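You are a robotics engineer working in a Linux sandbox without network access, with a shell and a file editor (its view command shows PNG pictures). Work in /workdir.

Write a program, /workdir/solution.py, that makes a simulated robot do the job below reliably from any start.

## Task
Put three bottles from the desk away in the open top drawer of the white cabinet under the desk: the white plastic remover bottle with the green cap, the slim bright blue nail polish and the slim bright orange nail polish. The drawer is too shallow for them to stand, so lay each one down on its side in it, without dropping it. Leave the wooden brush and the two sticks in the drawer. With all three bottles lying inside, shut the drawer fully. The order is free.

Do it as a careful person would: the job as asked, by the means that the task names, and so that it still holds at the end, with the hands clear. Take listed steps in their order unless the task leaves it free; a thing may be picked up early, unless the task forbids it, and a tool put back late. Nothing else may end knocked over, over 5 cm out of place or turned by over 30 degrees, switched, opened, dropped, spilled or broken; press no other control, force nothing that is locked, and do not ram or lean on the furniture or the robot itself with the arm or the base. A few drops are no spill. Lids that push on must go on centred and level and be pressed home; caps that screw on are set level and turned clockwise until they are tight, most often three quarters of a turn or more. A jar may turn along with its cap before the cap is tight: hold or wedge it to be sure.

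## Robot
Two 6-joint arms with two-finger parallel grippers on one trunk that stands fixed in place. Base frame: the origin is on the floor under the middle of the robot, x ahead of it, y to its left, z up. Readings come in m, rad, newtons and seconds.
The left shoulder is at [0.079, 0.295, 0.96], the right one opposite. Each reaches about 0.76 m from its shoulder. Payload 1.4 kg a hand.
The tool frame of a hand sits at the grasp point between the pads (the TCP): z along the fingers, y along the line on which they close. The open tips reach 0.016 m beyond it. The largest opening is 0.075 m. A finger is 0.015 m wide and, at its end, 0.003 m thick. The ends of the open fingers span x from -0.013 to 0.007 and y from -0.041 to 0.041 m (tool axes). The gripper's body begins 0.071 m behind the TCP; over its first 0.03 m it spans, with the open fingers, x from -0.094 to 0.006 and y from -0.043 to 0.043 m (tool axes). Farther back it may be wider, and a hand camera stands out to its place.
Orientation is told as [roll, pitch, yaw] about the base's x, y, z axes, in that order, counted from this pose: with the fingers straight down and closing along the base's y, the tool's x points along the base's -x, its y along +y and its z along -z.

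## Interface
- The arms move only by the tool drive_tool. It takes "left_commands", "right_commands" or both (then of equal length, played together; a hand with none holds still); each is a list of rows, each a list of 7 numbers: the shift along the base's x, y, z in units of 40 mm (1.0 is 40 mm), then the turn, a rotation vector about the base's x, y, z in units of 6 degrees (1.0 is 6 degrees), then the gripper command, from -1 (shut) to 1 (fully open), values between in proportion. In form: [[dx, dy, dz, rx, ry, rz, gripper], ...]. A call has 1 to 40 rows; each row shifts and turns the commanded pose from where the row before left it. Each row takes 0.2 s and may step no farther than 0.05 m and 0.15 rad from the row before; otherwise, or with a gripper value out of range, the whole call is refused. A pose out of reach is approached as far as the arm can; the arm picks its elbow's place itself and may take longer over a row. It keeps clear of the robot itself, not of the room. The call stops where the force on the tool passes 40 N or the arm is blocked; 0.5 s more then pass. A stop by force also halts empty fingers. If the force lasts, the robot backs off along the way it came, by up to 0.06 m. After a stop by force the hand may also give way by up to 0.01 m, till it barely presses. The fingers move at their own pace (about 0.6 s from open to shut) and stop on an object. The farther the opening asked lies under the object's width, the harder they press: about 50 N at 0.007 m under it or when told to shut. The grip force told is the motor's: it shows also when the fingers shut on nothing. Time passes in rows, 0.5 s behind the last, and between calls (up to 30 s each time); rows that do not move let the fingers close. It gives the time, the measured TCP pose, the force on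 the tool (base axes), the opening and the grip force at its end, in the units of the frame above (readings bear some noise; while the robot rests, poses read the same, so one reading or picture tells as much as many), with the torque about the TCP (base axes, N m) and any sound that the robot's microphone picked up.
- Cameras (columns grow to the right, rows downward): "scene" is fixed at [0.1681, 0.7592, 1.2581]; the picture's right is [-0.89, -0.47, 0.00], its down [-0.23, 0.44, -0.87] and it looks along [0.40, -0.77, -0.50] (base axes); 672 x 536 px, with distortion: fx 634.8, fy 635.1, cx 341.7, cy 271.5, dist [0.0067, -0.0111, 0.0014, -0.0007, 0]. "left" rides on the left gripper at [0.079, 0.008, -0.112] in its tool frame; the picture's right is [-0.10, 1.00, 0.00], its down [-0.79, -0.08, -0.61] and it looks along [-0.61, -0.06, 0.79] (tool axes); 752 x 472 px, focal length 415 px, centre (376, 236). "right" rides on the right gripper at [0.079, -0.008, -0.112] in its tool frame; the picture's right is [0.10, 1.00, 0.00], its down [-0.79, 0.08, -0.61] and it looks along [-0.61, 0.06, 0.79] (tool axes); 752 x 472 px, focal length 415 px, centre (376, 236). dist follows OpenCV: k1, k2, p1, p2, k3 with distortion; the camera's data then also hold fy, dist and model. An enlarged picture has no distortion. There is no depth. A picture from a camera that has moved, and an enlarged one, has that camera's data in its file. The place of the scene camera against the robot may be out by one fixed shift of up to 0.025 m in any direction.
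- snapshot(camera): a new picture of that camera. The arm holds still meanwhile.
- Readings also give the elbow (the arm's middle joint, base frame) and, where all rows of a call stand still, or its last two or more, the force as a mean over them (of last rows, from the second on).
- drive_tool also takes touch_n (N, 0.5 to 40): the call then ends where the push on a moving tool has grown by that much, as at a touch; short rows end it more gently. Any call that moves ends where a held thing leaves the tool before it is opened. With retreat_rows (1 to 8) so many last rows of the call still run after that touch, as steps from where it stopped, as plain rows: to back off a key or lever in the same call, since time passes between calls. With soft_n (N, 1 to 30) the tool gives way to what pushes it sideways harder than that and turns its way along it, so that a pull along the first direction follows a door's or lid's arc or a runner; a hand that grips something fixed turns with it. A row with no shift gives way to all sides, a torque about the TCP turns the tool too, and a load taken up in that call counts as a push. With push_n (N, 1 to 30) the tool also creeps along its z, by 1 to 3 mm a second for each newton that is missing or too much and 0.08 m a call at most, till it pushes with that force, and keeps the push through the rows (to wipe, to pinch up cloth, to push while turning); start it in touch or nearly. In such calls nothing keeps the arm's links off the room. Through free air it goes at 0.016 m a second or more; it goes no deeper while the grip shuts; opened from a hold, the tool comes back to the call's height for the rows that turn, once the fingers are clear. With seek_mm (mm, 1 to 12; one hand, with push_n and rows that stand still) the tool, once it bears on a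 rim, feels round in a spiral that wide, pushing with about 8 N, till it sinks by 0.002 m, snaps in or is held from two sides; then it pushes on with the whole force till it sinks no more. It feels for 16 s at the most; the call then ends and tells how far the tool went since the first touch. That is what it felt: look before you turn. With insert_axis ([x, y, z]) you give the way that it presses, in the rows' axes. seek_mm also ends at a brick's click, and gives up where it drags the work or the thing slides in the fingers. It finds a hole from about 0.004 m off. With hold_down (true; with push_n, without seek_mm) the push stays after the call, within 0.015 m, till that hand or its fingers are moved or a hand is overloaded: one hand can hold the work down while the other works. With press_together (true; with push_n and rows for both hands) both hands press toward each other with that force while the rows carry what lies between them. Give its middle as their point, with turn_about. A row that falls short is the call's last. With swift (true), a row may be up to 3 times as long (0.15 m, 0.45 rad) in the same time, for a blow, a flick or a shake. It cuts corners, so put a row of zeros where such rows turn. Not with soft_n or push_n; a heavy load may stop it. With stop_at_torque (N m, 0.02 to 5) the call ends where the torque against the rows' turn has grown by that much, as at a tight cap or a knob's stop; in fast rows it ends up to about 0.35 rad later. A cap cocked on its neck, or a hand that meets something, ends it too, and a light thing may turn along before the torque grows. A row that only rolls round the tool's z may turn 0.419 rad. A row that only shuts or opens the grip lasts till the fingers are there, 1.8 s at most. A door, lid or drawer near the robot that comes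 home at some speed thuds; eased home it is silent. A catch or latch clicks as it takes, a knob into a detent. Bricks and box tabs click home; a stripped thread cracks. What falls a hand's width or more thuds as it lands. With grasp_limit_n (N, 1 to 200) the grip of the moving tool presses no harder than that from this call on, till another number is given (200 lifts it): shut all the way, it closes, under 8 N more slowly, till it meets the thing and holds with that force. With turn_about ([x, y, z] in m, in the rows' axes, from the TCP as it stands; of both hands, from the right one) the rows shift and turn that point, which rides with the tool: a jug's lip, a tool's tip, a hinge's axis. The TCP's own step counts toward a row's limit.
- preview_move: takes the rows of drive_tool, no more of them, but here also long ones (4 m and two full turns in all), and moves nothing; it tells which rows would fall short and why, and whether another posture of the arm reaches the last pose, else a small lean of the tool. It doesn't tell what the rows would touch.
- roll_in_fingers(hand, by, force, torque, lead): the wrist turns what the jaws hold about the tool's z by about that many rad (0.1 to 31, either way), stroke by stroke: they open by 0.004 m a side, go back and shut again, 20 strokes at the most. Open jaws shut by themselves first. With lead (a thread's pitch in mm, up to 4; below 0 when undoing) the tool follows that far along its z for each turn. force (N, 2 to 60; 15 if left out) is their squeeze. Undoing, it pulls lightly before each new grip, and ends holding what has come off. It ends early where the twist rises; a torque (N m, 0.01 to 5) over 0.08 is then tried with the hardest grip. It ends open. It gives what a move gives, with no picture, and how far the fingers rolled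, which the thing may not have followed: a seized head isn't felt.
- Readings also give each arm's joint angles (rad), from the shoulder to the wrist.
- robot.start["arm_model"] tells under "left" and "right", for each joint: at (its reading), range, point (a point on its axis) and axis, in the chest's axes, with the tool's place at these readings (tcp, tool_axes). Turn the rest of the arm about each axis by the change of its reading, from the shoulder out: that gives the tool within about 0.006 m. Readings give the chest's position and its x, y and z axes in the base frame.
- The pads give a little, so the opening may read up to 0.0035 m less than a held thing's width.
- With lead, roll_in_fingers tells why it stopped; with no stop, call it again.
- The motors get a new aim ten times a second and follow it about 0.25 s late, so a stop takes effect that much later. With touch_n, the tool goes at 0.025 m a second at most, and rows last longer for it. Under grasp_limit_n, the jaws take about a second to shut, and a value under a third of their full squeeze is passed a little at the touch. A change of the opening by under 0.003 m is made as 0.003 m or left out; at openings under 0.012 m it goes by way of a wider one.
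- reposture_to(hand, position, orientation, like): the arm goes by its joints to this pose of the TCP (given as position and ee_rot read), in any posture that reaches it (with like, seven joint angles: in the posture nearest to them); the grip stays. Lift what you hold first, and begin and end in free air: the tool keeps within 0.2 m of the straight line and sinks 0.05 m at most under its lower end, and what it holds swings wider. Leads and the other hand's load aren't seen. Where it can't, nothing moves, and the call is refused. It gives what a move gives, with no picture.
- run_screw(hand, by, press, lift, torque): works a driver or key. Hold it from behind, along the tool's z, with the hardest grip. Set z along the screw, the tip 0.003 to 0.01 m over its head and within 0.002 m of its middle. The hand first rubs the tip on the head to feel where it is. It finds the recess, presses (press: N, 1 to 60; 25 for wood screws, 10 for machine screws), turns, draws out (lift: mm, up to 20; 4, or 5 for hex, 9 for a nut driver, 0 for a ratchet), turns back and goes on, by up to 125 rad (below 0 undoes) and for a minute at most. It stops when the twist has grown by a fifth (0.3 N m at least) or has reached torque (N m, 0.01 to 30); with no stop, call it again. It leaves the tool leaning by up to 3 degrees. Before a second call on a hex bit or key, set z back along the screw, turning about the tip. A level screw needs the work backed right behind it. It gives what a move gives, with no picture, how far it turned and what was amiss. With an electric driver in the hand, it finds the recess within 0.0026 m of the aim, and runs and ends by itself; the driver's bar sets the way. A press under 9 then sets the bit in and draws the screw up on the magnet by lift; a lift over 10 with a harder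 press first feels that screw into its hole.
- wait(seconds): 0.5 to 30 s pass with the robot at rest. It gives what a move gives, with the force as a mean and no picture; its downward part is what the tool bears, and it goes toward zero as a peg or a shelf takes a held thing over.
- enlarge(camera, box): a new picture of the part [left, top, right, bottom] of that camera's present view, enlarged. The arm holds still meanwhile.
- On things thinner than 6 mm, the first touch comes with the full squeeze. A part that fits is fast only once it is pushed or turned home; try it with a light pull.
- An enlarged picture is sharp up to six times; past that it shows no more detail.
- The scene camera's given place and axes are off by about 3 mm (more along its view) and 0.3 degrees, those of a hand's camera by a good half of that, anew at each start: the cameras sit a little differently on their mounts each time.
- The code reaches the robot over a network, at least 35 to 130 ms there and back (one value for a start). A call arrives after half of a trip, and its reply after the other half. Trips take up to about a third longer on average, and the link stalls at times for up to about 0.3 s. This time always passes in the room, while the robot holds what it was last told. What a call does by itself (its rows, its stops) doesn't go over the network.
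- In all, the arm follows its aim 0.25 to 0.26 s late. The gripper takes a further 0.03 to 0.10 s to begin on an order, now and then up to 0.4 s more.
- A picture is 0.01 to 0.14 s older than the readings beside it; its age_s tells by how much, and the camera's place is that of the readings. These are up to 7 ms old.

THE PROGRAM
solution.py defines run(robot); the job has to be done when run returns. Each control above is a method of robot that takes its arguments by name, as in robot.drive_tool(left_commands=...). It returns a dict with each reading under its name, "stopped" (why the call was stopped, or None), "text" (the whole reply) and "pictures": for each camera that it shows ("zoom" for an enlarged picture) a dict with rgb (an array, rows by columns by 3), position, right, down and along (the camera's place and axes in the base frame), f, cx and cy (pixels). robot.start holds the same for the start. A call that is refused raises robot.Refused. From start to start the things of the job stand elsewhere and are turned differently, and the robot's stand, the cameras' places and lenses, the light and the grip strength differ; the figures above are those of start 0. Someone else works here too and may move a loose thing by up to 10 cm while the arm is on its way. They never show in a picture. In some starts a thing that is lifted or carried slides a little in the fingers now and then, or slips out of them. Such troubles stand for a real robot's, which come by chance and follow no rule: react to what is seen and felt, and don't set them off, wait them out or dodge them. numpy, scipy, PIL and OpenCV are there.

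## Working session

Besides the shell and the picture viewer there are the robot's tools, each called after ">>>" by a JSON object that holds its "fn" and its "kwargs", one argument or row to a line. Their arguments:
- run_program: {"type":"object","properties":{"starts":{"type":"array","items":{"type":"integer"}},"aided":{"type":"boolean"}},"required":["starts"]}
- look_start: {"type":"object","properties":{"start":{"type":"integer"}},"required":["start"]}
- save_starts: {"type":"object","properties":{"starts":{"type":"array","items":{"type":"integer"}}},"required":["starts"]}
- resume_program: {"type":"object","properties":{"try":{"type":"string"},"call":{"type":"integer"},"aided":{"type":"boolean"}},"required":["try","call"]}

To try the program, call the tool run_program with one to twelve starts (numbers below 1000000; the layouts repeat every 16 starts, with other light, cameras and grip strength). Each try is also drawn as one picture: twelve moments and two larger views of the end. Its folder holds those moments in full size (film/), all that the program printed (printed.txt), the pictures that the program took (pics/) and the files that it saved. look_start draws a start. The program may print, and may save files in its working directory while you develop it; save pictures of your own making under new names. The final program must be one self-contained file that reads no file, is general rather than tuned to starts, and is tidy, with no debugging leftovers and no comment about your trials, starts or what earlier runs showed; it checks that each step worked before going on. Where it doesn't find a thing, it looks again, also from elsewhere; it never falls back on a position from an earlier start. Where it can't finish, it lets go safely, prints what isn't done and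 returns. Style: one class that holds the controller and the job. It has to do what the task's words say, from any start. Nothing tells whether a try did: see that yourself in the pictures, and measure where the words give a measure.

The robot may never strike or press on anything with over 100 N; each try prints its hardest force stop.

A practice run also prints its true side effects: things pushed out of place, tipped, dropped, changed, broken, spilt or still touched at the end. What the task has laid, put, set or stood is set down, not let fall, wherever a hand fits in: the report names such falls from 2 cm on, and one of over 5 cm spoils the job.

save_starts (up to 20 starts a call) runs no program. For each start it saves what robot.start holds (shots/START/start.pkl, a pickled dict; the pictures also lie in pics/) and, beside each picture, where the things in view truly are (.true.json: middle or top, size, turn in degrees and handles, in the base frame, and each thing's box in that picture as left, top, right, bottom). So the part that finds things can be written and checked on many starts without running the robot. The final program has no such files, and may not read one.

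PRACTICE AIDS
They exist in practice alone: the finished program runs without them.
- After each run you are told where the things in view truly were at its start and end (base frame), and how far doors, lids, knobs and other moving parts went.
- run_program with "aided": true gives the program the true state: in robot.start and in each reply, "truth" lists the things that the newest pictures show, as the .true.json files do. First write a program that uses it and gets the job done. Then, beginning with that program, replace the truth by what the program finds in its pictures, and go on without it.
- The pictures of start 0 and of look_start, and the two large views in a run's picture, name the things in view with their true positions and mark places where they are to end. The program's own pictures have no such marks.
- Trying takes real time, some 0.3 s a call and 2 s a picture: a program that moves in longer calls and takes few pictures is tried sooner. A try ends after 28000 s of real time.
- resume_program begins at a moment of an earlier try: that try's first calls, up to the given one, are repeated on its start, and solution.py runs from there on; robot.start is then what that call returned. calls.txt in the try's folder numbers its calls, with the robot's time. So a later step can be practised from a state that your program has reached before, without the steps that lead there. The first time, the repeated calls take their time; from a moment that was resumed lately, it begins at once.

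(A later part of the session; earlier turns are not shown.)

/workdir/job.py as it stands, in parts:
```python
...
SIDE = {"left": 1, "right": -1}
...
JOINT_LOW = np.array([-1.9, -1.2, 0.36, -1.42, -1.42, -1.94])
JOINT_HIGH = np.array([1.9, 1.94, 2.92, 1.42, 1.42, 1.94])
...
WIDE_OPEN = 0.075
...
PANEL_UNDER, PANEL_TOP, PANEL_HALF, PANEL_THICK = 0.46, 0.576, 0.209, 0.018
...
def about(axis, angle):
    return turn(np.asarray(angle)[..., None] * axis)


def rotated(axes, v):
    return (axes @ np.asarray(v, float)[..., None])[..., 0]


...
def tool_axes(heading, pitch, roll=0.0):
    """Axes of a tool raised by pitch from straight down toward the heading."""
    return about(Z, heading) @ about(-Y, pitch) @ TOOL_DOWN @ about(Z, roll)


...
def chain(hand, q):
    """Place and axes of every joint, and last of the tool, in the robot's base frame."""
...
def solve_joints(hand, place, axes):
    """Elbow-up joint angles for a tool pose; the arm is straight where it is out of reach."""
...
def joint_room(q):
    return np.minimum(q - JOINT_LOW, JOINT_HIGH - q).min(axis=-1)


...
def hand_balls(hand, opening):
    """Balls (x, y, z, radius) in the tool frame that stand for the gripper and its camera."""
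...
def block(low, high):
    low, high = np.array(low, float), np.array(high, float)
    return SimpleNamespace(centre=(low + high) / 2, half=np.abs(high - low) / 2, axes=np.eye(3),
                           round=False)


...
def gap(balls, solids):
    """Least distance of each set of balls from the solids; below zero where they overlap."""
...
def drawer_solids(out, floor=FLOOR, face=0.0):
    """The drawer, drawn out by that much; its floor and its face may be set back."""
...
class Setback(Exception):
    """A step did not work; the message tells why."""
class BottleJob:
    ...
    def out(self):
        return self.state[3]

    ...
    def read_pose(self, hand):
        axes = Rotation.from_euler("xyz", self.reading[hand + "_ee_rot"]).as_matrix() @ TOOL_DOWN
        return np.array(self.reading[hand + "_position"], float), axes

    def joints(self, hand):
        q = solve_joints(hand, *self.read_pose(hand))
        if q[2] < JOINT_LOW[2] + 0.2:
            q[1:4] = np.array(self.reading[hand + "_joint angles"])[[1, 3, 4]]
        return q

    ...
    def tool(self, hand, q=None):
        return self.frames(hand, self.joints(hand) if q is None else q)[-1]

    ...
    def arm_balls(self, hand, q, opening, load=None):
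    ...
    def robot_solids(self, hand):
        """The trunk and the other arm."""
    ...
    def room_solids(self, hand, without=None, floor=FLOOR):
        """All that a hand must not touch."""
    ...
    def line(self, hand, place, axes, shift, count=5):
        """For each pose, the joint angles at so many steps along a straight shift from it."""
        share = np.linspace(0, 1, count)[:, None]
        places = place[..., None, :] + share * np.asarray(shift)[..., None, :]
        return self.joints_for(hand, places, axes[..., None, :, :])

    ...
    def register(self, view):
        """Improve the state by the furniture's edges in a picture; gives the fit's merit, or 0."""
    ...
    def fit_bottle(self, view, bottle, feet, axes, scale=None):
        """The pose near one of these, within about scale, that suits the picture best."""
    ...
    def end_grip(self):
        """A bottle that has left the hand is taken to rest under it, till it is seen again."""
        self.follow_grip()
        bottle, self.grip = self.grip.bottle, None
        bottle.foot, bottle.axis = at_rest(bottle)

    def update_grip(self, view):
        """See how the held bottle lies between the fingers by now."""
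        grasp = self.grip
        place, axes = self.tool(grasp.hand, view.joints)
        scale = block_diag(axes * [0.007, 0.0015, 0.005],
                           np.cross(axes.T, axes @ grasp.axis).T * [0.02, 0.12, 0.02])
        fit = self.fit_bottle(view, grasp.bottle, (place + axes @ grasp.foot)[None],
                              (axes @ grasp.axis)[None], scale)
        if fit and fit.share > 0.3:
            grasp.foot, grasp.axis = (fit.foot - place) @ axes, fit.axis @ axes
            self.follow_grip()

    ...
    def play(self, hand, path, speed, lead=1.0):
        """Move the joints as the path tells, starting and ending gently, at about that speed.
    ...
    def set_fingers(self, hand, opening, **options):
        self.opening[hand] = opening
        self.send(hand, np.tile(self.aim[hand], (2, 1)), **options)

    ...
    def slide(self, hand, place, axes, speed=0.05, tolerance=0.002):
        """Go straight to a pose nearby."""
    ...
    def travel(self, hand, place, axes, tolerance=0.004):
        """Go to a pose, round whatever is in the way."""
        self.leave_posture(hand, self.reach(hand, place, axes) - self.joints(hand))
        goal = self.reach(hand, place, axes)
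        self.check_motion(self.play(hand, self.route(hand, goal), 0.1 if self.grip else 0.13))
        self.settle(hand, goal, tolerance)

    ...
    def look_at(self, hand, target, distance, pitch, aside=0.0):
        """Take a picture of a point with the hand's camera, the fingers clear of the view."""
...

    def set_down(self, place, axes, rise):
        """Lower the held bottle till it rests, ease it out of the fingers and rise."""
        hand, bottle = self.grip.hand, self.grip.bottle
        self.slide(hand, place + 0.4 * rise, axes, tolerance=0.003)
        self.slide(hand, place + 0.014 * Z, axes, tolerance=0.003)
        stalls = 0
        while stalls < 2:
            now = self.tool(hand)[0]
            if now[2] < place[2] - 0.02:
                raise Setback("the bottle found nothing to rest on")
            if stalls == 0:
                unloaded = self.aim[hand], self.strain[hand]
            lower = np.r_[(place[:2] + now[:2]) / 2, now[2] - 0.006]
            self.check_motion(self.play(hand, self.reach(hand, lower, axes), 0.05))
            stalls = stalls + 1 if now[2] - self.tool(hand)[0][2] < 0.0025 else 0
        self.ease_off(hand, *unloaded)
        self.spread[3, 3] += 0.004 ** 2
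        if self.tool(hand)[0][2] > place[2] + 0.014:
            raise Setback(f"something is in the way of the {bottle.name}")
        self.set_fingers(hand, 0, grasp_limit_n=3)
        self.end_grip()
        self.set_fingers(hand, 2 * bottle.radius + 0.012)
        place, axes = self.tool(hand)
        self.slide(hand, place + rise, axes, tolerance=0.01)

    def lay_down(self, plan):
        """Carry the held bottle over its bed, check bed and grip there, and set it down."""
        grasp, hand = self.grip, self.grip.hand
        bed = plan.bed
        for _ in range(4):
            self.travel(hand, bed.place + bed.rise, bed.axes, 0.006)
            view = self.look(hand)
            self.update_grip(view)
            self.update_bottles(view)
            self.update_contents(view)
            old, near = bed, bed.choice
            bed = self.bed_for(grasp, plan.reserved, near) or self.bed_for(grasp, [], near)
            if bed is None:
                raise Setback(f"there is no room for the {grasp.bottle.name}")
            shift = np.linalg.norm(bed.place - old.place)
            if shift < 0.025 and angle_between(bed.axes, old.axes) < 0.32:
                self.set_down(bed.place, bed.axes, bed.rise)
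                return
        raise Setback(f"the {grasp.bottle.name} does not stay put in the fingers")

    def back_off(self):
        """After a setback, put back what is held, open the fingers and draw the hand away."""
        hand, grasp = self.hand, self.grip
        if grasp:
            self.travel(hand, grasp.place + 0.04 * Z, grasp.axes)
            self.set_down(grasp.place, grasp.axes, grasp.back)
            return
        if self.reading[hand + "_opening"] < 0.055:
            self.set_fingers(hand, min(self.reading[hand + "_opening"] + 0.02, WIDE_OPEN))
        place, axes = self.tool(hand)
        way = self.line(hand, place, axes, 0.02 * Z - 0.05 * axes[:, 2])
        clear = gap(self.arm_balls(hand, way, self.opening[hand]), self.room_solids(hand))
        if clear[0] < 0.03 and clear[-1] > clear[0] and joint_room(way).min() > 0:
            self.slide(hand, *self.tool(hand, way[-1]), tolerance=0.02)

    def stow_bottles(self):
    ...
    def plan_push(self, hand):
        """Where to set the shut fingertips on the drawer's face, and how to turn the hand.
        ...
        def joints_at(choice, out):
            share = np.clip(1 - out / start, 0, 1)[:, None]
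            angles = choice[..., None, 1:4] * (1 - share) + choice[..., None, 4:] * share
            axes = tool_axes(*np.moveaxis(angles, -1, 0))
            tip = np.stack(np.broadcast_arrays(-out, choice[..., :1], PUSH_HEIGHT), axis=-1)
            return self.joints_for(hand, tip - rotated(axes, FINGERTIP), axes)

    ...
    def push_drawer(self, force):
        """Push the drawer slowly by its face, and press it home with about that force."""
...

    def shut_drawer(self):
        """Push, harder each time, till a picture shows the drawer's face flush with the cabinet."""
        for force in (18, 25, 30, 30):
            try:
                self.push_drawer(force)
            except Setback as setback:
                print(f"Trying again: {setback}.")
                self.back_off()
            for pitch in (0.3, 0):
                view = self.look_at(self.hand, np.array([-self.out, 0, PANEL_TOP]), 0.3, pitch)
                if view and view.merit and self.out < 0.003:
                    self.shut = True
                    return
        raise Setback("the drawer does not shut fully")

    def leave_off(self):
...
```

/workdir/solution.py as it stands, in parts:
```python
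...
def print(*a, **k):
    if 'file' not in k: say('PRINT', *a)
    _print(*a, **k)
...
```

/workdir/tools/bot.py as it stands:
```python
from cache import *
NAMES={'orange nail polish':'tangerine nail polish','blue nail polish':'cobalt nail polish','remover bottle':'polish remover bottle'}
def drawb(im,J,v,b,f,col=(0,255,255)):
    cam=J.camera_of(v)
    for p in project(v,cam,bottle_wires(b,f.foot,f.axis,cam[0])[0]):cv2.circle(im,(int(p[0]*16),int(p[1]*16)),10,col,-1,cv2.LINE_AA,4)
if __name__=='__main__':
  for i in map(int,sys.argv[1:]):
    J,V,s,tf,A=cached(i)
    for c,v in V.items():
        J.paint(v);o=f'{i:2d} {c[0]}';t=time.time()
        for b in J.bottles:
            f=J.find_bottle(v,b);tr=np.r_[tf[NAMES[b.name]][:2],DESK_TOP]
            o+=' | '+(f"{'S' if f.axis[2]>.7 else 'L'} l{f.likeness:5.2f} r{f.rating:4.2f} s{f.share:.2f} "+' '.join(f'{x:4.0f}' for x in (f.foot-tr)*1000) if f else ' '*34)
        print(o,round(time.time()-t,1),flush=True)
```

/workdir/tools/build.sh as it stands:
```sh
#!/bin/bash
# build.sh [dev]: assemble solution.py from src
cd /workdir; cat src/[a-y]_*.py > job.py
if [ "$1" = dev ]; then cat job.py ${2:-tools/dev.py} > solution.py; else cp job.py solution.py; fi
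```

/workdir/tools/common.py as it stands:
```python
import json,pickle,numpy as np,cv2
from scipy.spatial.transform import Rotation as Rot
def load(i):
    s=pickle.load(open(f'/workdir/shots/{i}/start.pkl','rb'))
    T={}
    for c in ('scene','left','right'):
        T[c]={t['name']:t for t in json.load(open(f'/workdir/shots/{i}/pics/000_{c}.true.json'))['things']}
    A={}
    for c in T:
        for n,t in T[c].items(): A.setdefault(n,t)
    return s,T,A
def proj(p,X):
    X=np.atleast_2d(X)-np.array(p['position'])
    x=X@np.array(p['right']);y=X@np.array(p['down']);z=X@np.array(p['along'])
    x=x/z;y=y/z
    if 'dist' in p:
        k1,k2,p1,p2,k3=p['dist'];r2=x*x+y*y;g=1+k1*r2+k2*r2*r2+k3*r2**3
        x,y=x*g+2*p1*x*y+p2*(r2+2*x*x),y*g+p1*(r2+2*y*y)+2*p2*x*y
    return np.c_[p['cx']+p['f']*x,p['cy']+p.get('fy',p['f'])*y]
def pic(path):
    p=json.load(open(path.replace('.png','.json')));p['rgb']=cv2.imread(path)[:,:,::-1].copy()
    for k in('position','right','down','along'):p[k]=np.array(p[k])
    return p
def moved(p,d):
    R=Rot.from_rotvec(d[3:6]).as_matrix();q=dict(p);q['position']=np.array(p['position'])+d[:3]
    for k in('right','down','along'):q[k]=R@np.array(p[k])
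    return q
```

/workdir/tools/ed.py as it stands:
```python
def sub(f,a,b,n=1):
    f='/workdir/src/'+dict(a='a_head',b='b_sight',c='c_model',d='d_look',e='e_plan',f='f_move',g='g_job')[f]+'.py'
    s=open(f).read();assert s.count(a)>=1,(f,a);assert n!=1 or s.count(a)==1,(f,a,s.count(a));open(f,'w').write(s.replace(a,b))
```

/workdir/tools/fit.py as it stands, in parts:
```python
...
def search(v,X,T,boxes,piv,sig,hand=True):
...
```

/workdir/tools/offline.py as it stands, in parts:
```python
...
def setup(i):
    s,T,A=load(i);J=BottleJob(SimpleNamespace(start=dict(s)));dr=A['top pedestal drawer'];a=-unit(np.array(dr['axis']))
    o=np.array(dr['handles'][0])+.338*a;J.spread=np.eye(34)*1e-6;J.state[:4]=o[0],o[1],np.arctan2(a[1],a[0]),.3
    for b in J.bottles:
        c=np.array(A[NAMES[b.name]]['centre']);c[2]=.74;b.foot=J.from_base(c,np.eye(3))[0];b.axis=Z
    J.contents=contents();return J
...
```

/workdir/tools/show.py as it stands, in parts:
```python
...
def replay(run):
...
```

```bash
cd /workdir; cat job.py > solution.py; cat >> solution.py <<'EOF'


import pickle
def run(robot):
    J = BottleJob(robot); rng = np.random.default_rng(); out = []
    for n in range(500):
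        hand = 'left' if n % 4 else 'right'
        while True:
            R = tool_axes(SIDE[hand] * rng.uniform(-1.3, 0.9), rng.uniform(-0.3, 1.0), rng.uniform(-1.8, 1.8))
            z = rng.uniform(0.5, 0.66) if n % 3 else rng.uniform(0.6, 1.05)
            y = SIDE[hand] * rng.uniform(-0.12, 0.25)
            P = np.c_[np.linspace(0.4, 0.12, 36), np.full(36, y), np.full(36, z)]
            q = solve_joints(hand, P, R); ok = joint_room(q) > 0.02
            if ok[:22].all(): break
        P = P[:np.argmin(ok)] if not ok.all() else P
        p0, R0 = J.read_pose(hand)
        rows = [np.r_[(P[0] - p0) / 0.04, Rotation.from_matrix(R @ R0.T).as_rotvec(degrees=True) / 6, 1]]
        rows += [np.r_[d / 0.04, 0, 0, 0, 1] for d in np.diff(P, axis=0)]
        if n % 2: rows = [np.r_[r[:6], -1] for r in rows]
        try: r = robot.preview_move(**{hand + '_commands': [list(map(float, x)) for x in rows]})
        except robot.Refused as e: r = dict(text='REFUSED ' + str(e))
        out.append((hand, P, R, n % 2, r['text']))
        if n < 2: print(r['text'][:600])
    pickle.dump(out, open('body.pkl', 'wb'))
EOF
```

```text
(no output)
```

>>> {"fn": "run_program", "kwargs": {
  "starts": [56]
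}}

```text
start 56: the program ran to its end; ended at 62 s after 500 calls; force stops 0; side effects: none; picture: runs/024_start56/film.png
truly, at the start (base frame, m): tangerine nail polish middle [0.58, 0.035, 0.769], turned -90.0 degrees; top pedestal drawer inside top [0.543, 0.02, 0.49], turned -90.0 degrees; cobalt nail polish middle [0.63, -0.03, 0.769], turned -90.0 degrees; polish remover bottle middle [0.716, 0.129, 0.806], turned -134.0 degrees; top pedestal drawer middle [0.483, 0.02, 0.503], slid to 0.3 (shut 0.0, open 0.455); tangerine nail polish brush cap middle [0.58, 0.035, 0.783], turned -90.0 degrees; cobalt nail polish brush cap middle [0.63, -0.03, 0.783], turned -90.0 degrees; lid middle [0.716, 0.129, 0.867], turned -134.0 degrees
truly, at the end (base frame, m): tangerine nail polish middle [0.58, 0.035, 0.769], turned -90.0 degrees; top pedestal drawer inside top [0.543, 0.02, 0.49], turned -90.0 degrees; cobalt nail polish middle [0.63, -0.03, 0.769], turned -90.0 degrees; polish remover bottle middle [0.716, 0.129, 0.806], turned -134.0 degrees; top pedestal drawer middle [0.483, 0.02, 0.503], slid to 0.3 (shut 0.0, open 0.455); tangerine nail polish brush cap middle [0.58, 0.035, 0.783], turned -90.0 degrees; cobalt nail polish brush cap middle [0.63, -0.03, 0.783], turned -90.0 degrees; lid middle [0.716, 0.129, 0.867], turned -134.0 degrees
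truly, parts that move: top pedestal drawer slides from 0 (shut) to 455 (open) mm: 300 at the start, 300 to 300 on the way, 300 at the end
right hand would fall short: row 20, 21, 22, 23, 24, 25, 26 (row 20: the arm would meet the robot's body; short by 0.01 m and 0.0 rad; no clear posture reaches the last pose from here)
left hand would fall short: row 12, 13, 14, 15, 16, 17, 18, 19, 20, 21, 22, 23, 24, 25, 26, 27, 28, 29, 30, 31, 32, 33, 34, 35, 36 (row 12: the arm would meet the robot's body; short by 0.004 m and 0.0 rad; no clear posture reaches the last pose from here)
```

```bash
cd /workdir/tools; cat > body.py <<'EOF'
from offline import *
import pickle,re,collections
D=pickle.load(open('/workdir/runs/024_start56/body.pkl','rb'))
J=setup(8);J.state[:]=0
B=[];why=collections.Counter();free=[]
for hand,P,R,shut,t in D:
    m=re.search(r'\(row (\d+): ([^;]*); short by ([\d.]+) m',t)
    why[m.group(2) if m else t[:40]]+=1
    if m and 'body' in m.group(2):
        k=int(m.group(1))-1
        if k>0:
            p=P[k]+[min(float(m.group(3)),.008),0,0];B.append((hand,p,R,shut,solve_joints(hand,p,R)))
    elif not m: free.append((hand,P[-1],R,shut,solve_joints(hand,P[-1],R)))
if __name__=='__main__':
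    print(why,len(B))
    rows=[]
    for hand,p,R,shut,q in B:
        balls=J.arm_balls(hand,q,0 if shut else WIDE_OPEN);S=J.robot_solids(hand)[:2]
        g=np.array([gap(balls[:,None],[s]) for s in S]);s,i=np.unravel_index(g.argmin(),g.shape)
        rows.append((g.min()*1000,s,i-len(balls),*(balls[i,:3]*[1,SIDE[hand],1]*1000)))
    rows=np.array(rows);print(len(balls))
    for s in (0,1):
        r=rows[rows[:,1]==s]
        for i in np.unique(r[:,2]):
            x=r[r[:,2]==i]
            print('solid',s,'ball',int(i),'n',len(x),'gap pct',np.percentile(x[:,0],[0,25,50,75,100]).round(),'at',x[:,3:].mean(0).round())
EOF
python body.py
```

```text
Counter({"the arm would meet the robot's body": 422, 'every row is in reach': 49, 'the arm would meet the other arm': 29}) 422
123
solid 0 ball -116 n 1 gap pct [1. 1. 1. 1. 1.] at [163. 128. 866.]
solid 0 ball -101 n 3 gap pct [1. 2. 2. 4. 5.] at [165. 121. 855.]
solid 0 ball -99 n 2 gap pct [ 1.  7. 13. 19. 24.] at [175. 114. 864.]
solid 0 ball -98 n 1 gap pct [-0. -0. -0. -0. -0.] at [162. 120. 861.]
solid 0 ball -97 n 4 gap pct [-3.  1. 18. 41. 58.] at [182. 148. 852.]
solid 0 ball -94 n 2 gap pct [ -4.  30.  65.  99. 134.] at [145. -36. 930.]
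solid 0 ball -93 n 1 gap pct [49. 49. 49. 49. 49.] at [166. 276. 913.]
solid 0 ball -92 n 1 gap pct [-4. -4. -4. -4. -4.] at [129. 176. 861.]
solid 0 ball -80 n 1 gap pct [-11. -11. -11. -11. -11.] at [148. -35. 781.]
solid 0 ball -57 n 4 gap pct [-0.  2.  2.  4. 10.] at [166. 153. 838.]
solid 0 ball -56 n 3 gap pct [ 3. 10. 18. 26. 34.] at [179. 118. 863.]
solid 0 ball -54 n 1 gap pct [54. 54. 54. 54. 54.] at [205. 213. 897.]
solid 0 ball -53 n 2 gap pct [-2.  5. 11. 18. 25.] at [173. 182. 866.]
solid 0 ball -52 n 1 gap pct [2. 2. 2. 2. 2.] at [164. 110. 863.]
solid 0 ball -50 n 6 gap pct [49. 51. 57. 80. 98.] at [144. 142. 931.]
solid 0 ball -48 n 1 gap pct [55. 55. 55. 55. 55.] at [165. 248. 920.]
solid 0 ball -46 n 1 gap pct [27. 27. 27. 27. 27.] at [169. 159. 891.]
solid 0 ball -35 n 1 gap pct [23. 23. 23. 23. 23.] at [194.  72. 880.]
solid 0 ball -33 n 2 gap pct [-19. -16. -13. -10.  -7.] at [161. -82. 782.]
solid 0 ball -26 n 2 gap pct [16. 18. 20. 23. 25.] at [186. 104. 887.]
solid 0 ball -24 n 1 gap pct [28. 28. 28. 28. 28.] at [188. 100. 895.]
solid 0 ball -22 n 3 gap pct [3. 3. 3. 4. 5.] at [194.  85. 805.]
solid 0 ball -21 n 2 gap pct [-6. -4. -3. -1.  1.] at [187. 126. 828.]
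solid 0 ball -20 n 1 gap pct [-7. -7. -7. -7. -7.] at [183.  87. 877.]
solid 0 ball -19 n 7 gap pct [-4. -1.  2.  3.  5.] at [192.  -1. 807.]
solid 0 ball -18 n 1 gap pct [-17. -17. -17. -17. -17.] at [159.  -6. 769.]
solid 0 ball -16 n 2 gap pct [-18. -12.  -7.  -1.   5.] at [157.  27. 767.]
solid 0 ball -15 n 3 gap pct [-14. -10.  -6.  -5.  -4.] at [155.  28. 768.]
solid 0 ball -14 n 2 gap pct [-9. -8. -7. -7. -6.] at [163. 175. 768.]
solid 0 ball -13 n 1 gap pct [-17. -17. -17. -17. -17.] at [148.  48. 777.]
solid 0 ball -11 n 2 gap pct [-17. -15. -13. -11. -10.] at [153. -39. 773.]
solid 0 ball -10 n 18 gap pct [-22. -14.  -6.  -1.  20.] at [141. 170. 808.]
solid 0 ball -9 n 21 gap pct [-20. -16.  -9.  -4.  12.] at [143. 108. 805.]
solid 0 ball -8 n 210 gap pct [-18.   2.   5.   6.   7.] at [207. 115. 818.]
solid 0 ball -4 n 1 gap pct [-2. -2. -2. -2. -2.] at [195. -47. 876.]
solid 0 ball -3 n 7 gap pct [-5. -3. -2. -1.  2.] at [196. -42. 862.]
solid 0 ball -2 n 12 gap pct [-8. -7. -4.  5. 22.] at [197.  42. 775.]
solid 0 ball -1 n 10 gap pct [-8. -6. -5. -4.  1.] at [190.  81. 760.]
solid 1 ball -100 n 1 gap pct [-1. -1. -1. -1. -1.] at [124. -11. 658.]
solid 1 ball -83 n 1 gap pct [0. 0. 0. 0. 0.] at [119. -32. 691.]
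solid 1 ball -81 n 2 gap pct [-8. -5. -3.  0.  3.] at [117.  -3. 640.]
solid 1 ball -56 n 1 gap pct [3. 3. 3. 3. 3.] at [128.   1. 621.]
solid 1 ball -37 n 1 gap pct [-6. -6. -6. -6. -6.] at [119.  -1. 588.]
solid 1 ball -35 n 1 gap pct [-8. -8. -8. -8. -8.] at [129.   4. 611.]
solid 1 ball -10 n 29 gap pct [-38. -29. -21. -10.   1.] at [102.  40. 690.]
solid 1 ball -9 n 42 gap pct [-41. -37. -30. -14.   2.] at [107.   8. 687.]
```

```bash
cd /workdir/tools; cat > body2.py <<'EOF'
from body import *
import glob
def wrist(q): return chain('left',q)[3][0]
W=np.array([chain(h,q)[3][0]*[1,SIDE[h],1] for h,p,R,s,q in B])
for z0 in np.arange(.70,.96,.02):
    m=(W[:,2]>=z0)&(W[:,2]<z0+.02)
    if m.any(): print(f'z {z0:.2f} n {m.sum():3d} x pct',np.percentile(W[m,0]*1000,[0,25,50,75,90,100]).round())
def wgap(q):
    w=wrist(q);return np.hypot(np.maximum(w[...,0]-.162,0),np.maximum(np.abs(w[...,2]-.8175)-.0475,0))-.05
print(np.percentile([wgap(b[4])*1000 for b in B],[0,10,25,50,75,80,85,90,95,100]).round())
out=[]
for f in sorted(glob.glob('/workdir/runs/01[347]*/joints.pkl')+glob.glob('/workdir/runs/023*/joints.pkl')):
    L=pickle.load(open(f,'rb'));g=[wgap(np.array(l[2])).min() for l in L];i=int(np.argmin(g));n=int(f.split('start')[1].split('/')[0])
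    out.append((n%16,n,round(g[i]*1000),round(wgap(L[i][4])*1000),f'{i}/{len(L)}'))
print(sorted(out))
EOF
python body2.py
```

```text
z 0.70 n   5 x pct [158. 173. 175. 177. 183. 187.]
z 0.72 n  14 x pct [162. 177. 183. 191. 198. 215.]
z 0.74 n  28 x pct [174. 192. 196. 201. 204. 205.]
z 0.76 n  33 x pct [198. 203. 206. 207. 208. 237.]
z 0.78 n  42 x pct [206. 209. 210. 211. 212. 235.]
z 0.80 n  44 x pct [208. 210. 211. 212. 212. 232.]
z 0.82 n  48 x pct [207. 209. 210. 211. 212. 221.]
z 0.84 n  46 x pct [207. 210. 211. 211. 212. 233.]
z 0.86 n  51 x pct [204. 209. 210. 211. 227. 307.]
z 0.88 n  32 x pct [190. 201. 204. 209. 211. 324.]
z 0.90 n  10 x pct [174. 182. 189. 218. 254. 317.]
z 0.92 n   3 x pct [164. 178. 193. 213. 225. 233.]
z 0.94 n   9 x pct [141. 167. 192. 229. 258. 316.]
[-25.  -7.  -4.  -1.   2.  16.  45. 116. 160. 314.]
[(0, 32, 13, 12, '116/133'), (0, 1600, 2, 3, '79/96'), (0, 1600, 12, 13, '70/86'), (1, 33, 8, 8, '76/90'), (1, 49, 7, 8, '81/96'), (1, 48017, 6, 7, '86/103'), (2, 34, 18, 19, '63/79'), (2, 320002, 99, 213, '11/140'), (2, 320002, 140, 140, '69/138'), (3, 35, 13, 16, '84/101'), (3, 51, 11, 14, '102/120'), (3, 7779, 12, 15, '83/100'), (4, 20, 10, 11, '84/98'), (4, 36, 14, 15, '90/105'), (4, 52, 11, 13, '71/86'), (4, 910004, 11, 12, '75/90'), (5, 37, 14, 15, '87/112'), (5, 53, 23, 22, '87/111'), (5, 565, 16, 17, '76/101'), (6, 22, 17, 19, '72/90'), (6, 38, 15, 17, '84/99'), (6, 54, 139, 140, '4/121'), (6, 123462, 12, 14, '87/104'), (7, 39, 3, 6, '90/105'), (7, 2407, 5, 7, '62/78'), (7, 2407, 177, 180, '7/72'), (8, 8, 3, 4, '89/119'), (8, 56, -9, 1, '73/95'), (8, 64008, -10, 0, '89/105'), (9, 9, 14, 17, '84/99'), (9, 57, 23, 24, '92/106'), (9, 777769, 12, 11, '120/135'), (10, 42, 21, 24, '77/95'), (10, 3018, 10, 14, '84/101'), (11, 43, 11, 13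, '84/101'), (11, 250011, 7, 9, '78/95'), (12, 44, 13, 16, '76/93'), (13, 13, 21, 25, '81/98'), (13, 61, 15, 15, '93/113'), (14, 46, 11, 12, '74/89'), (15, 15, 14, 16, '83/100'), (15, 63, 25, 27, '82/99')]
```

```bash
cd /workdir/tools; cat > /tmp/e.py <<'EOF'
from ed import sub
sub('a', """def joint_room(q):
    return np.minimum(q - JOINT_LOW, JOINT_HIGH - q).min(axis=-1)
""", """def joint_room(q):
    \"\"\"How far the joints may still turn before they meet a limit or the wrist meets the chest.\"\"\"
    shoulder, fore = q[..., 1], q[..., 1] + q[..., 2]
    out = 0.02 + 0.264 * np.sin(shoulder) + 0.245 * np.sin(fore) - 0.06 * np.cos(fore)
    height = 0.96 + 0.264 * np.cos(shoulder) + 0.245 * np.cos(fore) + 0.06 * np.sin(fore)
    ahead = np.maximum(0.06 + out * np.cos(q[..., 0]) - CHEST_FRONT, 0)
    chest = np.hypot(ahead, height - np.clip(height, CHEST_UNDER, CHEST_TOP)) - 0.058
    return np.minimum(np.minimum(q - JOINT_LOW, JOINT_HIGH - q).min(axis=-1), 7 * chest)
""")
sub('a', """TOOL_DOWN = np.diag""", """CHEST_FRONT, CHEST_UNDER, CHEST_TOP = 0.162, 0.77, 0.865
TOOL_DOWN = np.diag""")
sub('c', "block((-0.1, -0.4, 0.77), (0.162, 0.4, 0.865)),", "block((-0.1, -0.4, CHEST_UNDER), (CHEST_FRONT, 0.4, CHEST_TOP)),")
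EOF
PYTHONPATH=. python /tmp/e.py; ./build.sh dev; cat > push.py <<'EOF'
from offline import *
def wgap(q):
    w=chain('left',q)[3][0];return np.hypot(np.maximum(w[...,0]-.162,0),np.maximum(np.abs(w[...,2]-.8175)-.0475,0))-.05
for i in map(int,sys.argv[1:]):
    J=setup(i);J.planning=True;o=[]
    for h in SIDE:
        p=J.plan_push(h);q=p.joints_at(np.r_[p.start,np.linspace(.3,0,4)]);P,R=J.tool(h,q)
        b=J.arm_balls(h,q[1],0);tips=np.flatnonzero(hand_balls(h,0)[:,2]>-.03)
        o.append(f"{h[0]} c{p.cost:.2f} wg{wgap(q[0])*1000:.0f} y{P[0,1]*1000:.0f} z-axis {np.round(R[0,:,2],2)} x-axis {np.round(R[0,:,0],2)} clr {gap(np.delete(b,tips,0),drawer_solids(.3))*1000:.0f}")
    print(i,' | '.join(o))
q=np.array([.3,.5,2.1,0,0,0]);print(wgap(q),joint_room(q));q=np.radians([-60,68,115,-9,-5,33]);print(wgap(q),joint_room(q)/7+.008)
EOF
python push.py 0 1 3 5 7 8 11 4 13
```

```text
0 l c2.60 wg49 y-4 z-axis [-0.04 -0.   -1.  ] x-axis [-0.03  1.   -0.  ] clr 20 | r c3.24 wg38 y-123 z-axis [ 0.01  0.   -1.  ] x-axis [-0.03 -1.   -0.  ] clr 21
1 l c1.71 wg43 y54 z-axis [ 0.2  -0.03 -0.98] x-axis [ 0.02  1.   -0.02] clr 22 | r c2.48 wg45 y-156 z-axis [ 0.2   0.   -0.98] x-axis [ 0. -1. -0.] clr 22
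3 l c2.64 wg42 y2 z-axis [-0.01  0.   -1.  ] x-axis [-0.02  1.    0.  ] clr 21 | r c3.07 wg40 y-74 z-axis [-0. -0. -1.] x-axis [-0.04 -1.    0.  ] clr 21
5 l cinf wg134 y45 z-axis [-0.12  0.08 -0.99] x-axis [-0.42 -0.91 -0.02] clr 18 | r c0.67 wg60 y65 z-axis [ 0.62 -0.03 -0.78] x-axis [-0.05 -1.   -0.  ] clr 25
7 l c1.71 wg43 y54 z-axis [ 0.2  -0.03 -0.98] x-axis [ 0.02  1.   -0.02] clr 22 | r c2.48 wg45 y-156 z-axis [ 0.2   0.   -0.98] x-axis [ 0. -1. -0.] clr 22
8 l c2.73 wg43 y12 z-axis [-0.02  0.01 -1.  ] x-axis [-0.03  1.    0.01] clr 20 | r c2.87 wg39 y-41 z-axis [ 0.  0. -1.] x-axis [-0.02 -1.   -0.  ] clr 21
11 l c1.71 wg43 y54 z-axis [ 0.2  -0.03 -0.98] x-axis [ 0.02  1.   -0.02] clr 22 | r c2.48 wg45 y-156 z-axis [ 0.2   0.   -0.98] x-axis [ 0. -1. -0.] clr 22
4 l c2.61 wg26 y171 z-axis [ 0.48 -0.03 -0.88] x-axis [-0.02  1.   -0.05] clr 24 | r c3.08 wg25 y-172 z-axis [ 0.49  0.14 -0.86] x-axis [-0.1  -0.97 -0.22] clr 22
13 l c2.39 wg30 y166 z-axis [ 0.44 -0.07 -0.89] x-axis [-0.05  0.99 -0.1 ] clr 23 | r cinf wg218 y153 z-axis [ 0.53  0.76 -0.39] x-axis [-0.73  0.16 -0.67] clr 359
0.20492517548183276 0.8199999999999998
0.003936000205692583 0.003936000205692555
```

```bash
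cd /workdir/tools; cat > /tmp/e.py <<'EOF'
from ed import sub
sub('a', ".min(axis=-1), 7 * chest)", ".min(axis=-1), 10 * chest)")
sub('d', """        \"\"\"See how the held bottle lies between the fingers by now.\"\"\"
        grasp = self.grip
        place, axes = self.tool(grasp.hand, view.joints)
        scale = block_diag(axes * [0.007, 0.0015, 0.005],
                           np.cross(axes.T, axes @ grasp.axis).T * [0.02, 0.12, 0.02])
        fit = self.fit_bottle(view, grasp.bottle, (place + axes @ grasp.foot)[None],
                              (axes @ grasp.axis)[None], scale)
        if fit and fit.share > 0.3:
""", """        \"\"\"See how the held bottle lies between the fingers by now; it may have slid or turned.\"\"\"
        grasp = self.grip
        place, axes = self.tool(grasp.hand, view.joints)
        foot, axis = axes @ grasp.foot, axes @ grasp.axis
        scale = block_diag(axes * [0.007, 0.0015, 0.005],
                           np.cross(axes.T, axis).T * [0.02, 0.12, 0.02])

        def fit_from(slides, angles):
            slides, angles = (a.ravel() for a in np.meshgrid(slides, angles))
            turns = about(axes[:, 1], angles)
            feet = place + rotated(turns, foot + slides[:, None] * axis)
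            return self.fit_bottle(view, grasp.bottle, feet, turns @ axis, scale)

        fit = fit_from(0.0, 0.0)
        rival = fit_from(np.arange(-0.05, 0.02, 0.003), np.arange(-1, 1, 0.08))
        if rival and (not fit or rival.worth > fit.worth + 0.2):
            fit = rival
        if fit and fit.share > 0.3:
""")
sub('g', """    def set_down(self, place, axes, rise):
        \"\"\"Lower the held bottle till it rests, ease it out of the fingers and rise.\"\"\"
        hand, bottle = self.grip.hand, self.grip.bottle
        self.slide(hand, place + 0.4 * rise, axes, tolerance=0.003)
        self.slide(hand, place + 0.014 * Z, axes, tolerance=0.003)
        stalls = 0
""", """    def lower(self, place, axes):
        \"\"\"Lower the held bottle toward a pose in short steps, till it rests on something.\"\"\"
        hand, stalls = self.grip.hand, 0
""")
sub('g', """        self.spread[3, 3] += 0.004 ** 2
        if self.tool(hand)[0][2] > place[2] + 0.014:
            raise Setback(f"something is in the way of the {bottle.name}")
        self.set_fingers(hand, 0, grasp_limit_n=3)
""", """        self.spread[3, 3] += 0.004 ** 2

    def let_go(self, way_out):
        \"\"\"Ease the bottle out of the fingers and draw the hand away.\"\"\"
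        hand, bottle = self.grip.hand, self.grip.bottle
        self.set_fingers(hand, 0, grasp_limit_n=3)
""")
sub('g', """        self.slide(hand, place + rise, axes, tolerance=0.01)

""", """        self.slide(hand, place + way_out, axes, tolerance=0.01)

    def set_down(self, bed):
        hand, bottle = self.grip.hand, self.grip.bottle
        self.slide(hand, bed.place + 0.4 * bed.rise, bed.axes, tolerance=0.003)
        self.slide(hand, bed.place + 0.014 * Z, bed.axes, tolerance=0.003)
        self.lower(bed.place, bed.axes)
        if self.tool(hand)[0][2] > bed.place[2] + 0.014:
            raise Setback(f"something is in the way of the {bottle.name}")
        self.let_go(bed.rise)

""")
sub('g', "self.set_down(bed.place, bed.axes, bed.rise)", "self.set_down(bed)")
sub('g', """    def back_off(self):
        \"\"\"After a setback, put back what is held, open the fingers and draw the hand away.\"\"\"
        hand, grasp = self.hand, self.grip
        if grasp:
            self.travel(hand, grasp.place + 0.04 * Z, grasp.axes)
            self.set_down(grasp.place, grasp.axes, grasp.back)
            return
        if self.reading[hand + "_opening"] < 0.055:
            self.set_fingers(hand, min(self.reading[hand + "_opening"] + 0.02, WIDE_OPEN))
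        place, axes = self.tool(hand)
        way = self.line(hand, place, axes, 0.02 * Z - 0.05 * axes[:, 2])
        clear = gap(self.arm_balls(hand, way, self.opening[hand]), self.room_solids(hand))
        if clear[0] < 0.03 and clear[-1] > clear[0] and joint_room(way).min() > 0:
            self.slide(hand, *self.tool(hand, way[-1]), tolerance=0.02)
""", """    def put_back(self):
        \"\"\"Set the held bottle down where it was taken, from high up, as it may hang lower by now.\"\"\"
        grasp, hand = self.grip, self.grip.hand
        above = self.line(hand, grasp.place, grasp.axes, 0.08 * Z, 9)
        solids = self.room_solids(hand, without=grasp.bottle)
        usable = (joint_room(above) > 0) & (gap(self.arm_balls(hand, above, grasp.opening), solids) > 0.01)
        self.travel(hand, *self.tool(hand, above[max(np.flatnonzero(usable), default=2)]), 0.02)
        self.lower(grasp.place, grasp.axes)
        self.let_go(grasp.back)

    def back_off(self):
        \"\"\"After a setback, put back what is held, or open the fingers and draw the hand away.\"\"\"
        hand = self.hand
        if self.grip:
            self.put_back()
            return
        if self.reading[hand + "_opening"] < 0.055:
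            self.set_fingers(hand, min(self.reading[hand + "_opening"] + 0.02, WIDE_OPEN))
        place, axes = self.tool(hand)
        way = self.line(hand, place, axes, 0.02 * Z - 0.05 * axes[:, 2])
        clear = gap(self.arm_balls(hand, way, self.opening[hand]), self.room_solids(hand))
        if clear[0] < 0.03 and clear[-1] > clear[0] and joint_room(way).min() > 0:
            self.play(hand, way, 0.05)
""")
sub('g', """        usable = (joint_room(above) > 0) & (gap(self.arm_balls(hand, above, grasp.opening), solids) > 0.01)
        self.travel(hand, *self.tool(hand, above[max(np.flatnonzero(usable), default=2)]), 0.02)
""", """        clear = gap(self.arm_balls(hand, above, grasp.opening), solids)
        usable = np.flatnonzero((joint_room(above) > 0) & (clear > 0.01))
        self.travel(hand, *self.tool(hand, above[max([2, *usable])]), 0.02)
""")
sub('g', '"""Set the held bottle down where it was taken, from high up, as it may hang lower by now."""', '"""Set the held bottle down where it was taken, from high up, as it may have slid."""')
sub('g', """    def shut_drawer(self):
        \"\"\"Push, harder each time, till a picture shows the drawer's face flush with the cabinet.\"\"\"
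        for force in (18, 25, 30, 30):
            try:
                self.push_drawer(force)
            except Setback as setback:
                print(f"Trying again: {setback}.")
                self.back_off()
            for pitch in (0.3, 0):
                view = self.look_at(self.hand, np.array([-self.out, 0, PANEL_TOP]), 0.3, pitch)
                if view and view.merit and self.out < 0.003:
                    self.shut = True
                    return
        raise Setback("the drawer does not shut fully")
""", """    def check_drawer(self):
        \"\"\"See how far the drawer is out. It is shut if its face is flush with the cabinet.\"\"\"
        for pitch in (0.3, 0):
            view = self.look_at(self.hand, np.array([-self.out, 0, PANEL_TOP]), 0.3, pitch)
            if view and view.merit and self.out < 0.003:
                self.shut = True
                return

    def shut_drawer(self):
        \"\"\"Push, harder each time, till a picture shows the drawer shut.\"\"\"
        for force in (18, 25, 30, 30, 30):
            for step in (partial(self.push_drawer, force), self.check_drawer):
                try:
                    step()
                except Setback as setback:
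                    print(f"Trying again: {setback}.")
                    self.back_off()
            if self.shut:
                return
        raise Setback("the drawer does not shut fully")
""")
EOF
PYTHONPATH=. python /tmp/e.py; ./build.sh dev; awk 'length>100 {print FILENAME":"FNR": "length": "$0}' ../src/*.py; cat show.py | head -40
```

```text
from bot import *
import glob
def replay(run):
    d=glob.glob(f'/workdir/runs/{run}*')[0];rec=pickle.load(open(d+'/rec.pkl','rb'));i=int(d.split('start')[-1].split('_')[0])
    s=load(0)[0];files=sorted(f for f in glob.glob(d+'/pics/*.png') if not f.split('/')[-1].startswith('000'))
    def get(n,prior=False):
        r=next(r for r in rec if r['n']==n);J=BottleJob(SimpleNamespace(start=s));J.mounts=r['mounts'];J.reading=r['reading'];J.whites=r['whites']
        J.state,J.spread=r['prior'] if prior else (r['state'],r['spread'])
        f=files[n-1];assert r['cam'] in f.split('/')[-1] or 'zoom' in f,(f,r['cam'])
        p=dict(r['pic'],rgb=cv2.imread(f)[:,:,::-1].copy());v=J.view_of(r['cam'],p)
        if not prior:v.slack=r['slack']
        for b,(foot,axis) in zip(J.bottles,r['bottles']):b.foot,b.axis=foot,axis
        J.contents=[SimpleNamespace(**c) for c in r['contents']]
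        if r['grip']:J.grip=SimpleNamespace(bottle=next(b for b in J.bottles if b.name==r['grip'][0]),foot=r['grip'][1],axis=r['grip'][2],hand=r['cam'])
        J.paint(v);return J,v,p,r
    return get,rec
if __name__=='__main__':
    get,rec=replay(sys.argv[1]);ims=[]
    for n in map(int,sys.argv[2:]):
        J,v,p,r=get(n);im=overlay(J,v,p['rgb'])
        if J.grip and v.camera in SIDE:
            g=J.grip;pl,ax=J.tool(g.hand,v.joints);drawb(im,J,v,g.bottle,SimpleNamespace(foot=pl+ax@g.foot,axis=ax@g.axis),(0,0,255))
        for b in J.update_bottles(v):drawb(im,J,v,b,b)
        cv2.putText(im,str(n),(5,25),0,.8,(0,255,255),2);ims.append(im)
    tile(ims,min(len(ims),2 if len(ims)<=6 else 3),'/workdir/view/a.png',(752,472) if len(ims)<=6 else (564,354))
```

```bash
cd /workdir/tools; cat > gripb.py <<'EOF'
from show import *
import sys
for run in sys.argv[1:]:
    get,rec=replay(run)
    for r in rec:
        if not r['grip'] or r['cam']=='scene':continue
        J,v,p,_=get(r['n']);g=J.grip;f0,a0=g.foot.copy(),g.axis.copy();o=[]
        for k,(s,t) in enumerate(((0,0),(.012,0),(.03,0),(0,.3),(.01,-.6))):
            T=about(Y,t);g.axis=T@a0;g.foot=T@(f0+s*a0);J.update_grip(v)
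            mid=g.foot+g.bottle.middle*g.axis
            if k==0:ref=mid,g.axis;d=mid-(f0+g.bottle.middle*a0);o.append(f'{np.round(d*1000).astype(int)} {np.degrees(np.arccos(min(1,g.axis@a0))):.0f}d |')
            else:o.append(f'{np.linalg.norm(mid-ref[0])*1000:2.0f}/{np.degrees(np.arccos(min(1,g.axis@ref[1]))):2.0f}')
        print(run,r['n'],g.bottle.name[:3],*o,flush=True)
EOF
export OMP_NUM_THREADS=1 OPENBLAS_NUM_THREADS=1; (python gripb.py 023_start61 023_start63 023_start57 017_start565 017_start7779 > /tmp/g1.txt 2>&1 &) ; python gripb.py 023_start56 023_start51 023_start53 017_start3018 017_start910004 2>&1; sleep 5; cat /tmp/g1.txt
```

```text
023_start56 8 ora [-1 -1  2] 0d |  4/ 0  2/ 2  1/ 1  2/ 2
023_start56 14 blu [ 0 -1  2] 0d |  3/ 1  2/ 2  2/ 2  3/ 2
023_start56 21 rem [-2  0  4] 3d |  1/ 0  2/ 5  8/14  4/ 7
023_start51 7 ora [-1  1  0] 0d |  4/ 1  2/23  2/15  2/ 6
023_start51 24 blu [ 0  1 -4] 2d |  8/ 0 41/ 9 10/ 9  8/ 2
023_start51 31 rem [-4  1  7] 6d | 27/33 26/31 12/23 10/23
023_start53 12 ora [-2  1  1] 0d |  5/ 1  1/ 6  1/17  1/ 4
023_start53 18 rem [-5  1  6] 4d |  0/ 0 38/34  7/22 15/28
023_start53 24 blu [-2  1  1] 2d |  1/ 1  3/ 2  3/ 3  3/ 4
017_start3018 6 ora [-3  0  0] 0d |  4/ 0  1/ 1  2/ 4  4/ 3
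017_start3018 12 blu [-3  0  1] 1d |  3/ 1  3/ 4  3/ 2  2/ 2
017_start3018 18 rem [-8  0 10] 7d |  3/ 1 20/ 1 20/15 13/26
017_start910004 7 ora [-1  1  0] 1d |  3/ 1  1/ 2  2/17  1/ 1
017_start910004 13 blu [ 27   0 -15] 41d |  7/ 4 13/24  7/ 2 15/22
017_start910004 20 rem [-7  1  8] 5d |  2/ 1 19/ 0 17/ 1 20/ 3
023_start61 7 ora [-1  0  2] 1d |  3/ 1  4/ 3  3/18  3/ 3
023_start61 14 blu [0 0 2] 1d |  5/ 1  2/ 2  1/ 1  2/ 4
023_start61 24 rem [-6  0  7] 5d | 11/ 0 20/ 0  7/ 8  6/28
023_start63 8 ora [ 2  0 -1] 5d |  7/ 3  5/ 2  5/ 3  8/ 0
023_start63 14 blu [-2  0  0] 3d |  0/ 0  1/ 1 13/28  0/ 1
023_start63 24 rem [-13   0  10] 2d |  0/ 0  0/ 0  2/ 2  8/ 7
023_start57 13 blu [3 1 0] 2d |  2/ 2  2/ 2  6/19  1/ 2
023_start57 20 rem [-10   0  12] 2d |  2/ 3  0/ 0  1/ 0  1/ 0
017_start565 6 ora [-1  0  1] 4d |  0/ 0  0/ 0  1/ 1  1/ 1
017_start565 12 rem [-3  1  6] 5d |  1/ 0  8/11  9/11 13/31
017_start565 18 blu [0 1 2] 3d |  2/ 2  2/ 2  2/ 2  2/ 2
017_start565 19 blu [-1  0  1] 1d |  0/ 0  0/ 0  0/ 1  1/ 1
017_start7779 7 ora [-5 -1  1] 0d |  1/ 0  2/ 3  2/ 2  2/ 5
017_start7779 13 blu [ 1 -1  0] 3d |  6/ 2  0/ 0  3/ 0  6/ 3
017_start7779 20 rem [-3 -2  6] 5d | 13/ 5 30/ 5 10/22 11/29
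```

```bash
cd /workdir/tools; cat > /tmp/e.py <<'EOF'
from ed import sub
sub('d', """        \"\"\"See how the held bottle lies between the fingers by now; it may have slid or turned.\"\"\"
""", """        \"\"\"See how the held bottle lies between the fingers by now.\"\"\"
""")
sub('d', """        foot, axis = axes @ grasp.foot, axes @ grasp.axis
""", """        foot, axis = place + axes @ grasp.foot, axes @ grasp.axis
""")
sub('d', """
        def fit_from(slides, angles):
            slides, angles = (a.ravel() for a in np.meshgrid(slides, angles))
            turns = about(axes[:, 1], angles)
            feet = place + rotated(turns, foot + slides[:, None] * axis)
            return self.fit_bottle(view, grasp.bottle, feet, turns @ axis, scale)

        fit = fit_from(0.0, 0.0)
        rival = fit_from(np.arange(-0.05, 0.02, 0.003), np.arange(-1, 1, 0.08))
        if rival and (not fit or rival.worth > fit.worth + 0.2):
            fit = rival
""", """        fit = self.fit_bottle(view, grasp.bottle, foot[None], axis[None], scale)
""")
sub('f', """        \"\"\"Raise a setback if the held bottle has gone or something has stopped the arm.\"\"\"
        grasp, stopped = self.grip, not done and self.reading["stopped"]
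        if grasp and stopped:
            self.reading = self.robot.wait(seconds=2)
        if grasp and self.reading[grasp.hand + "_opening"] < grasp.bottle.cap[0][1]:
            self.end_grip()
            raise Setback(f"the {grasp.bottle.name} slipped out of the fingers")
        if stopped:
""", """        \"\"\"Raise a setback if the hold on a bottle has failed or something has stopped the arm.\"\"\"
        grasp, stopped = self.grip, not done and self.reading["stopped"]
        if grasp:
            if stopped:
                self.reading = self.robot.wait(seconds=2)
            width = self.reading[grasp.hand + "_opening"]
            if width < grasp.bottle.cap[0][1]:
                self.end_grip()
                raise Setback(f"the {grasp.bottle.name} slipped out of the fingers")
            if width < 0.8 * grasp.width:
                grasp.width = width
                raise Setback(f"the {grasp.bottle.name} slid to its neck in the fingers")
        if stopped:
""")
sub('g', """        if not 0.8 < self.reading[hand + "_opening"] / (2 * bottle.radius) < 1.12:
""", """        grasp.width = self.reading[hand + "_opening"]
        if not 0.8 < grasp.width / (2 * bottle.radius) < 1.12:
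""")
EOF
PYTHONPATH=. python /tmp/e.py; ./build.sh dev; cat > shutb.py <<'EOF'
from show import *
import sys
for run in sys.argv[1:]:
    get,rec=replay(run);o=[]
    for n,bel,wid in ((rec[-1]['n'],None,0),(rec[-1]['n'],None,.015),(rec[-1]['n'],.02,.015),(rec[-1]['n'],-.02,.015),(rec[-1]['n'],-.04,0),(rec[-1]['n'],-.04,.015),(rec[-1]['n'],-.08,.015)):
        J,v,p,r=get(n,True);J.state=J.state.copy();J.spread=J.spread.copy();J.spread[3,3]+=wid**2
        if bel:J.state[3]=bel
        m=J.register(v);o.append(f'm{m:.0f} {J.out*1000:.1f}±{J.spread[3,3]**.5*1000:.1f}')
    print(run,' | '.join(o),flush=True)
EOF
export OMP_NUM_THREADS=1 OPENBLAS_NUM_THREADS=1; (python shutb.py 023_start61 023_start63 023_start57 017_start565 017_start7779 023_start49 > /tmp/g1.txt 2>&1 &) ; python shutb.py 023_start52 023_start51 023_start53 017_start3018 017_start910004 017_start64008 2>&1; sleep 5; cat /tmp/g1.txt; grep -h " op .* g1[0-9]\.\| op .* g2[0-9]\." ../runs/023*/log.txt | grep -o "op [0-9.]*" | awk '{print int($2)}' | sort -n | uniq -c | tr '\n' ' '
```

```text
023_start52 m40 -0.9±0.4 | m40 -0.9±0.4 | m40 -0.9±0.4 | m39 -0.9±0.4 | m34 -39.9±4.6 | m34 -41.9±6.9 | m34 -78.5±3.6
023_start51 m41 -0.8±0.4 | m41 -0.8±0.4 | m41 -0.8±0.4 | m40 -0.8±0.4 | m34 -40.1±4.6 | m34 -41.2±6.8 | m34 -80.6±3.6
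023_start53 m41 -0.9±0.4 | m41 -0.9±0.4 | m41 -0.9±0.4 | m40 -1.0±0.4 | m35 -39.6±3.2 | m38 -1.0±0.4 | m35 -80.6±2.3
017_start3018 m39 -0.9±0.4 | m39 -0.9±0.4 | m39 -0.9±0.4 | m38 -0.9±0.4 | m33 -41.0±2.1 | m33 -35.9±1.8 | m33 -83.2±1.8
017_start910004 m38 -0.6±0.4 | m38 -0.6±0.4 | m38 -0.6±0.4 | m37 -0.7±0.4 | m32 -39.5±2.7 | m35 -0.7±0.4 | m32 -80.9±1.9
017_start64008 m36 -0.8±0.4 | m37 -0.8±0.4 | m37 -0.8±0.4 | m37 -0.9±0.4 | m31 -40.0±4.8 | m31 -40.3±10.1 | m31 -78.2±5.2
023_start61 m38 -0.9±0.4 | m38 -0.9±0.4 | m38 -0.9±0.4 | m38 -0.9±0.4 | m32 -39.8±4.4 | m32 -37.5±4.7 | m32 -81.5±3.3
023_start63 m39 -0.8±0.4 | m39 -0.8±0.4 | m39 -0.8±0.4 | m38 -0.8±0.4 | m32 -40.0±4.9 | m32 -37.9±8.2 | m32 -82.5±4.2
023_start57 m41 -0.6±0.4 | m41 -0.6±0.4 | m41 -0.6±0.4 | m40 -0.7±0.4 | m35 -39.7±2.3 | m38 -0.7±0.4 | m35 -78.6±2.0
017_start565 m40 -0.7±0.4 | m40 -0.8±0.4 | m40 -0.7±0.4 | m39 -0.8±0.4 | m34 -39.8±4.5 | m37 -0.8±0.4 | m34 -81.9±3.2
017_start7779 m39 -0.7±0.4 | m39 -0.7±0.4 | m39 -0.7±0.4 | m39 -0.7±0.4 | m33 -40.0±5.0 | m33 -39.8±15.3 | m33 -83.2±4.1
023_start49 m38 -0.9±0.4 | m38 -1.0±0.4 | m38 -1.0±0.4 | m37 -1.0±0.4 | m32 -39.9±4.8 | m32 -43.2±10.8 | m32 -78.8±3.3
     19 0     166 18     172 24      92 25      26 42     108 43      21 44 
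```

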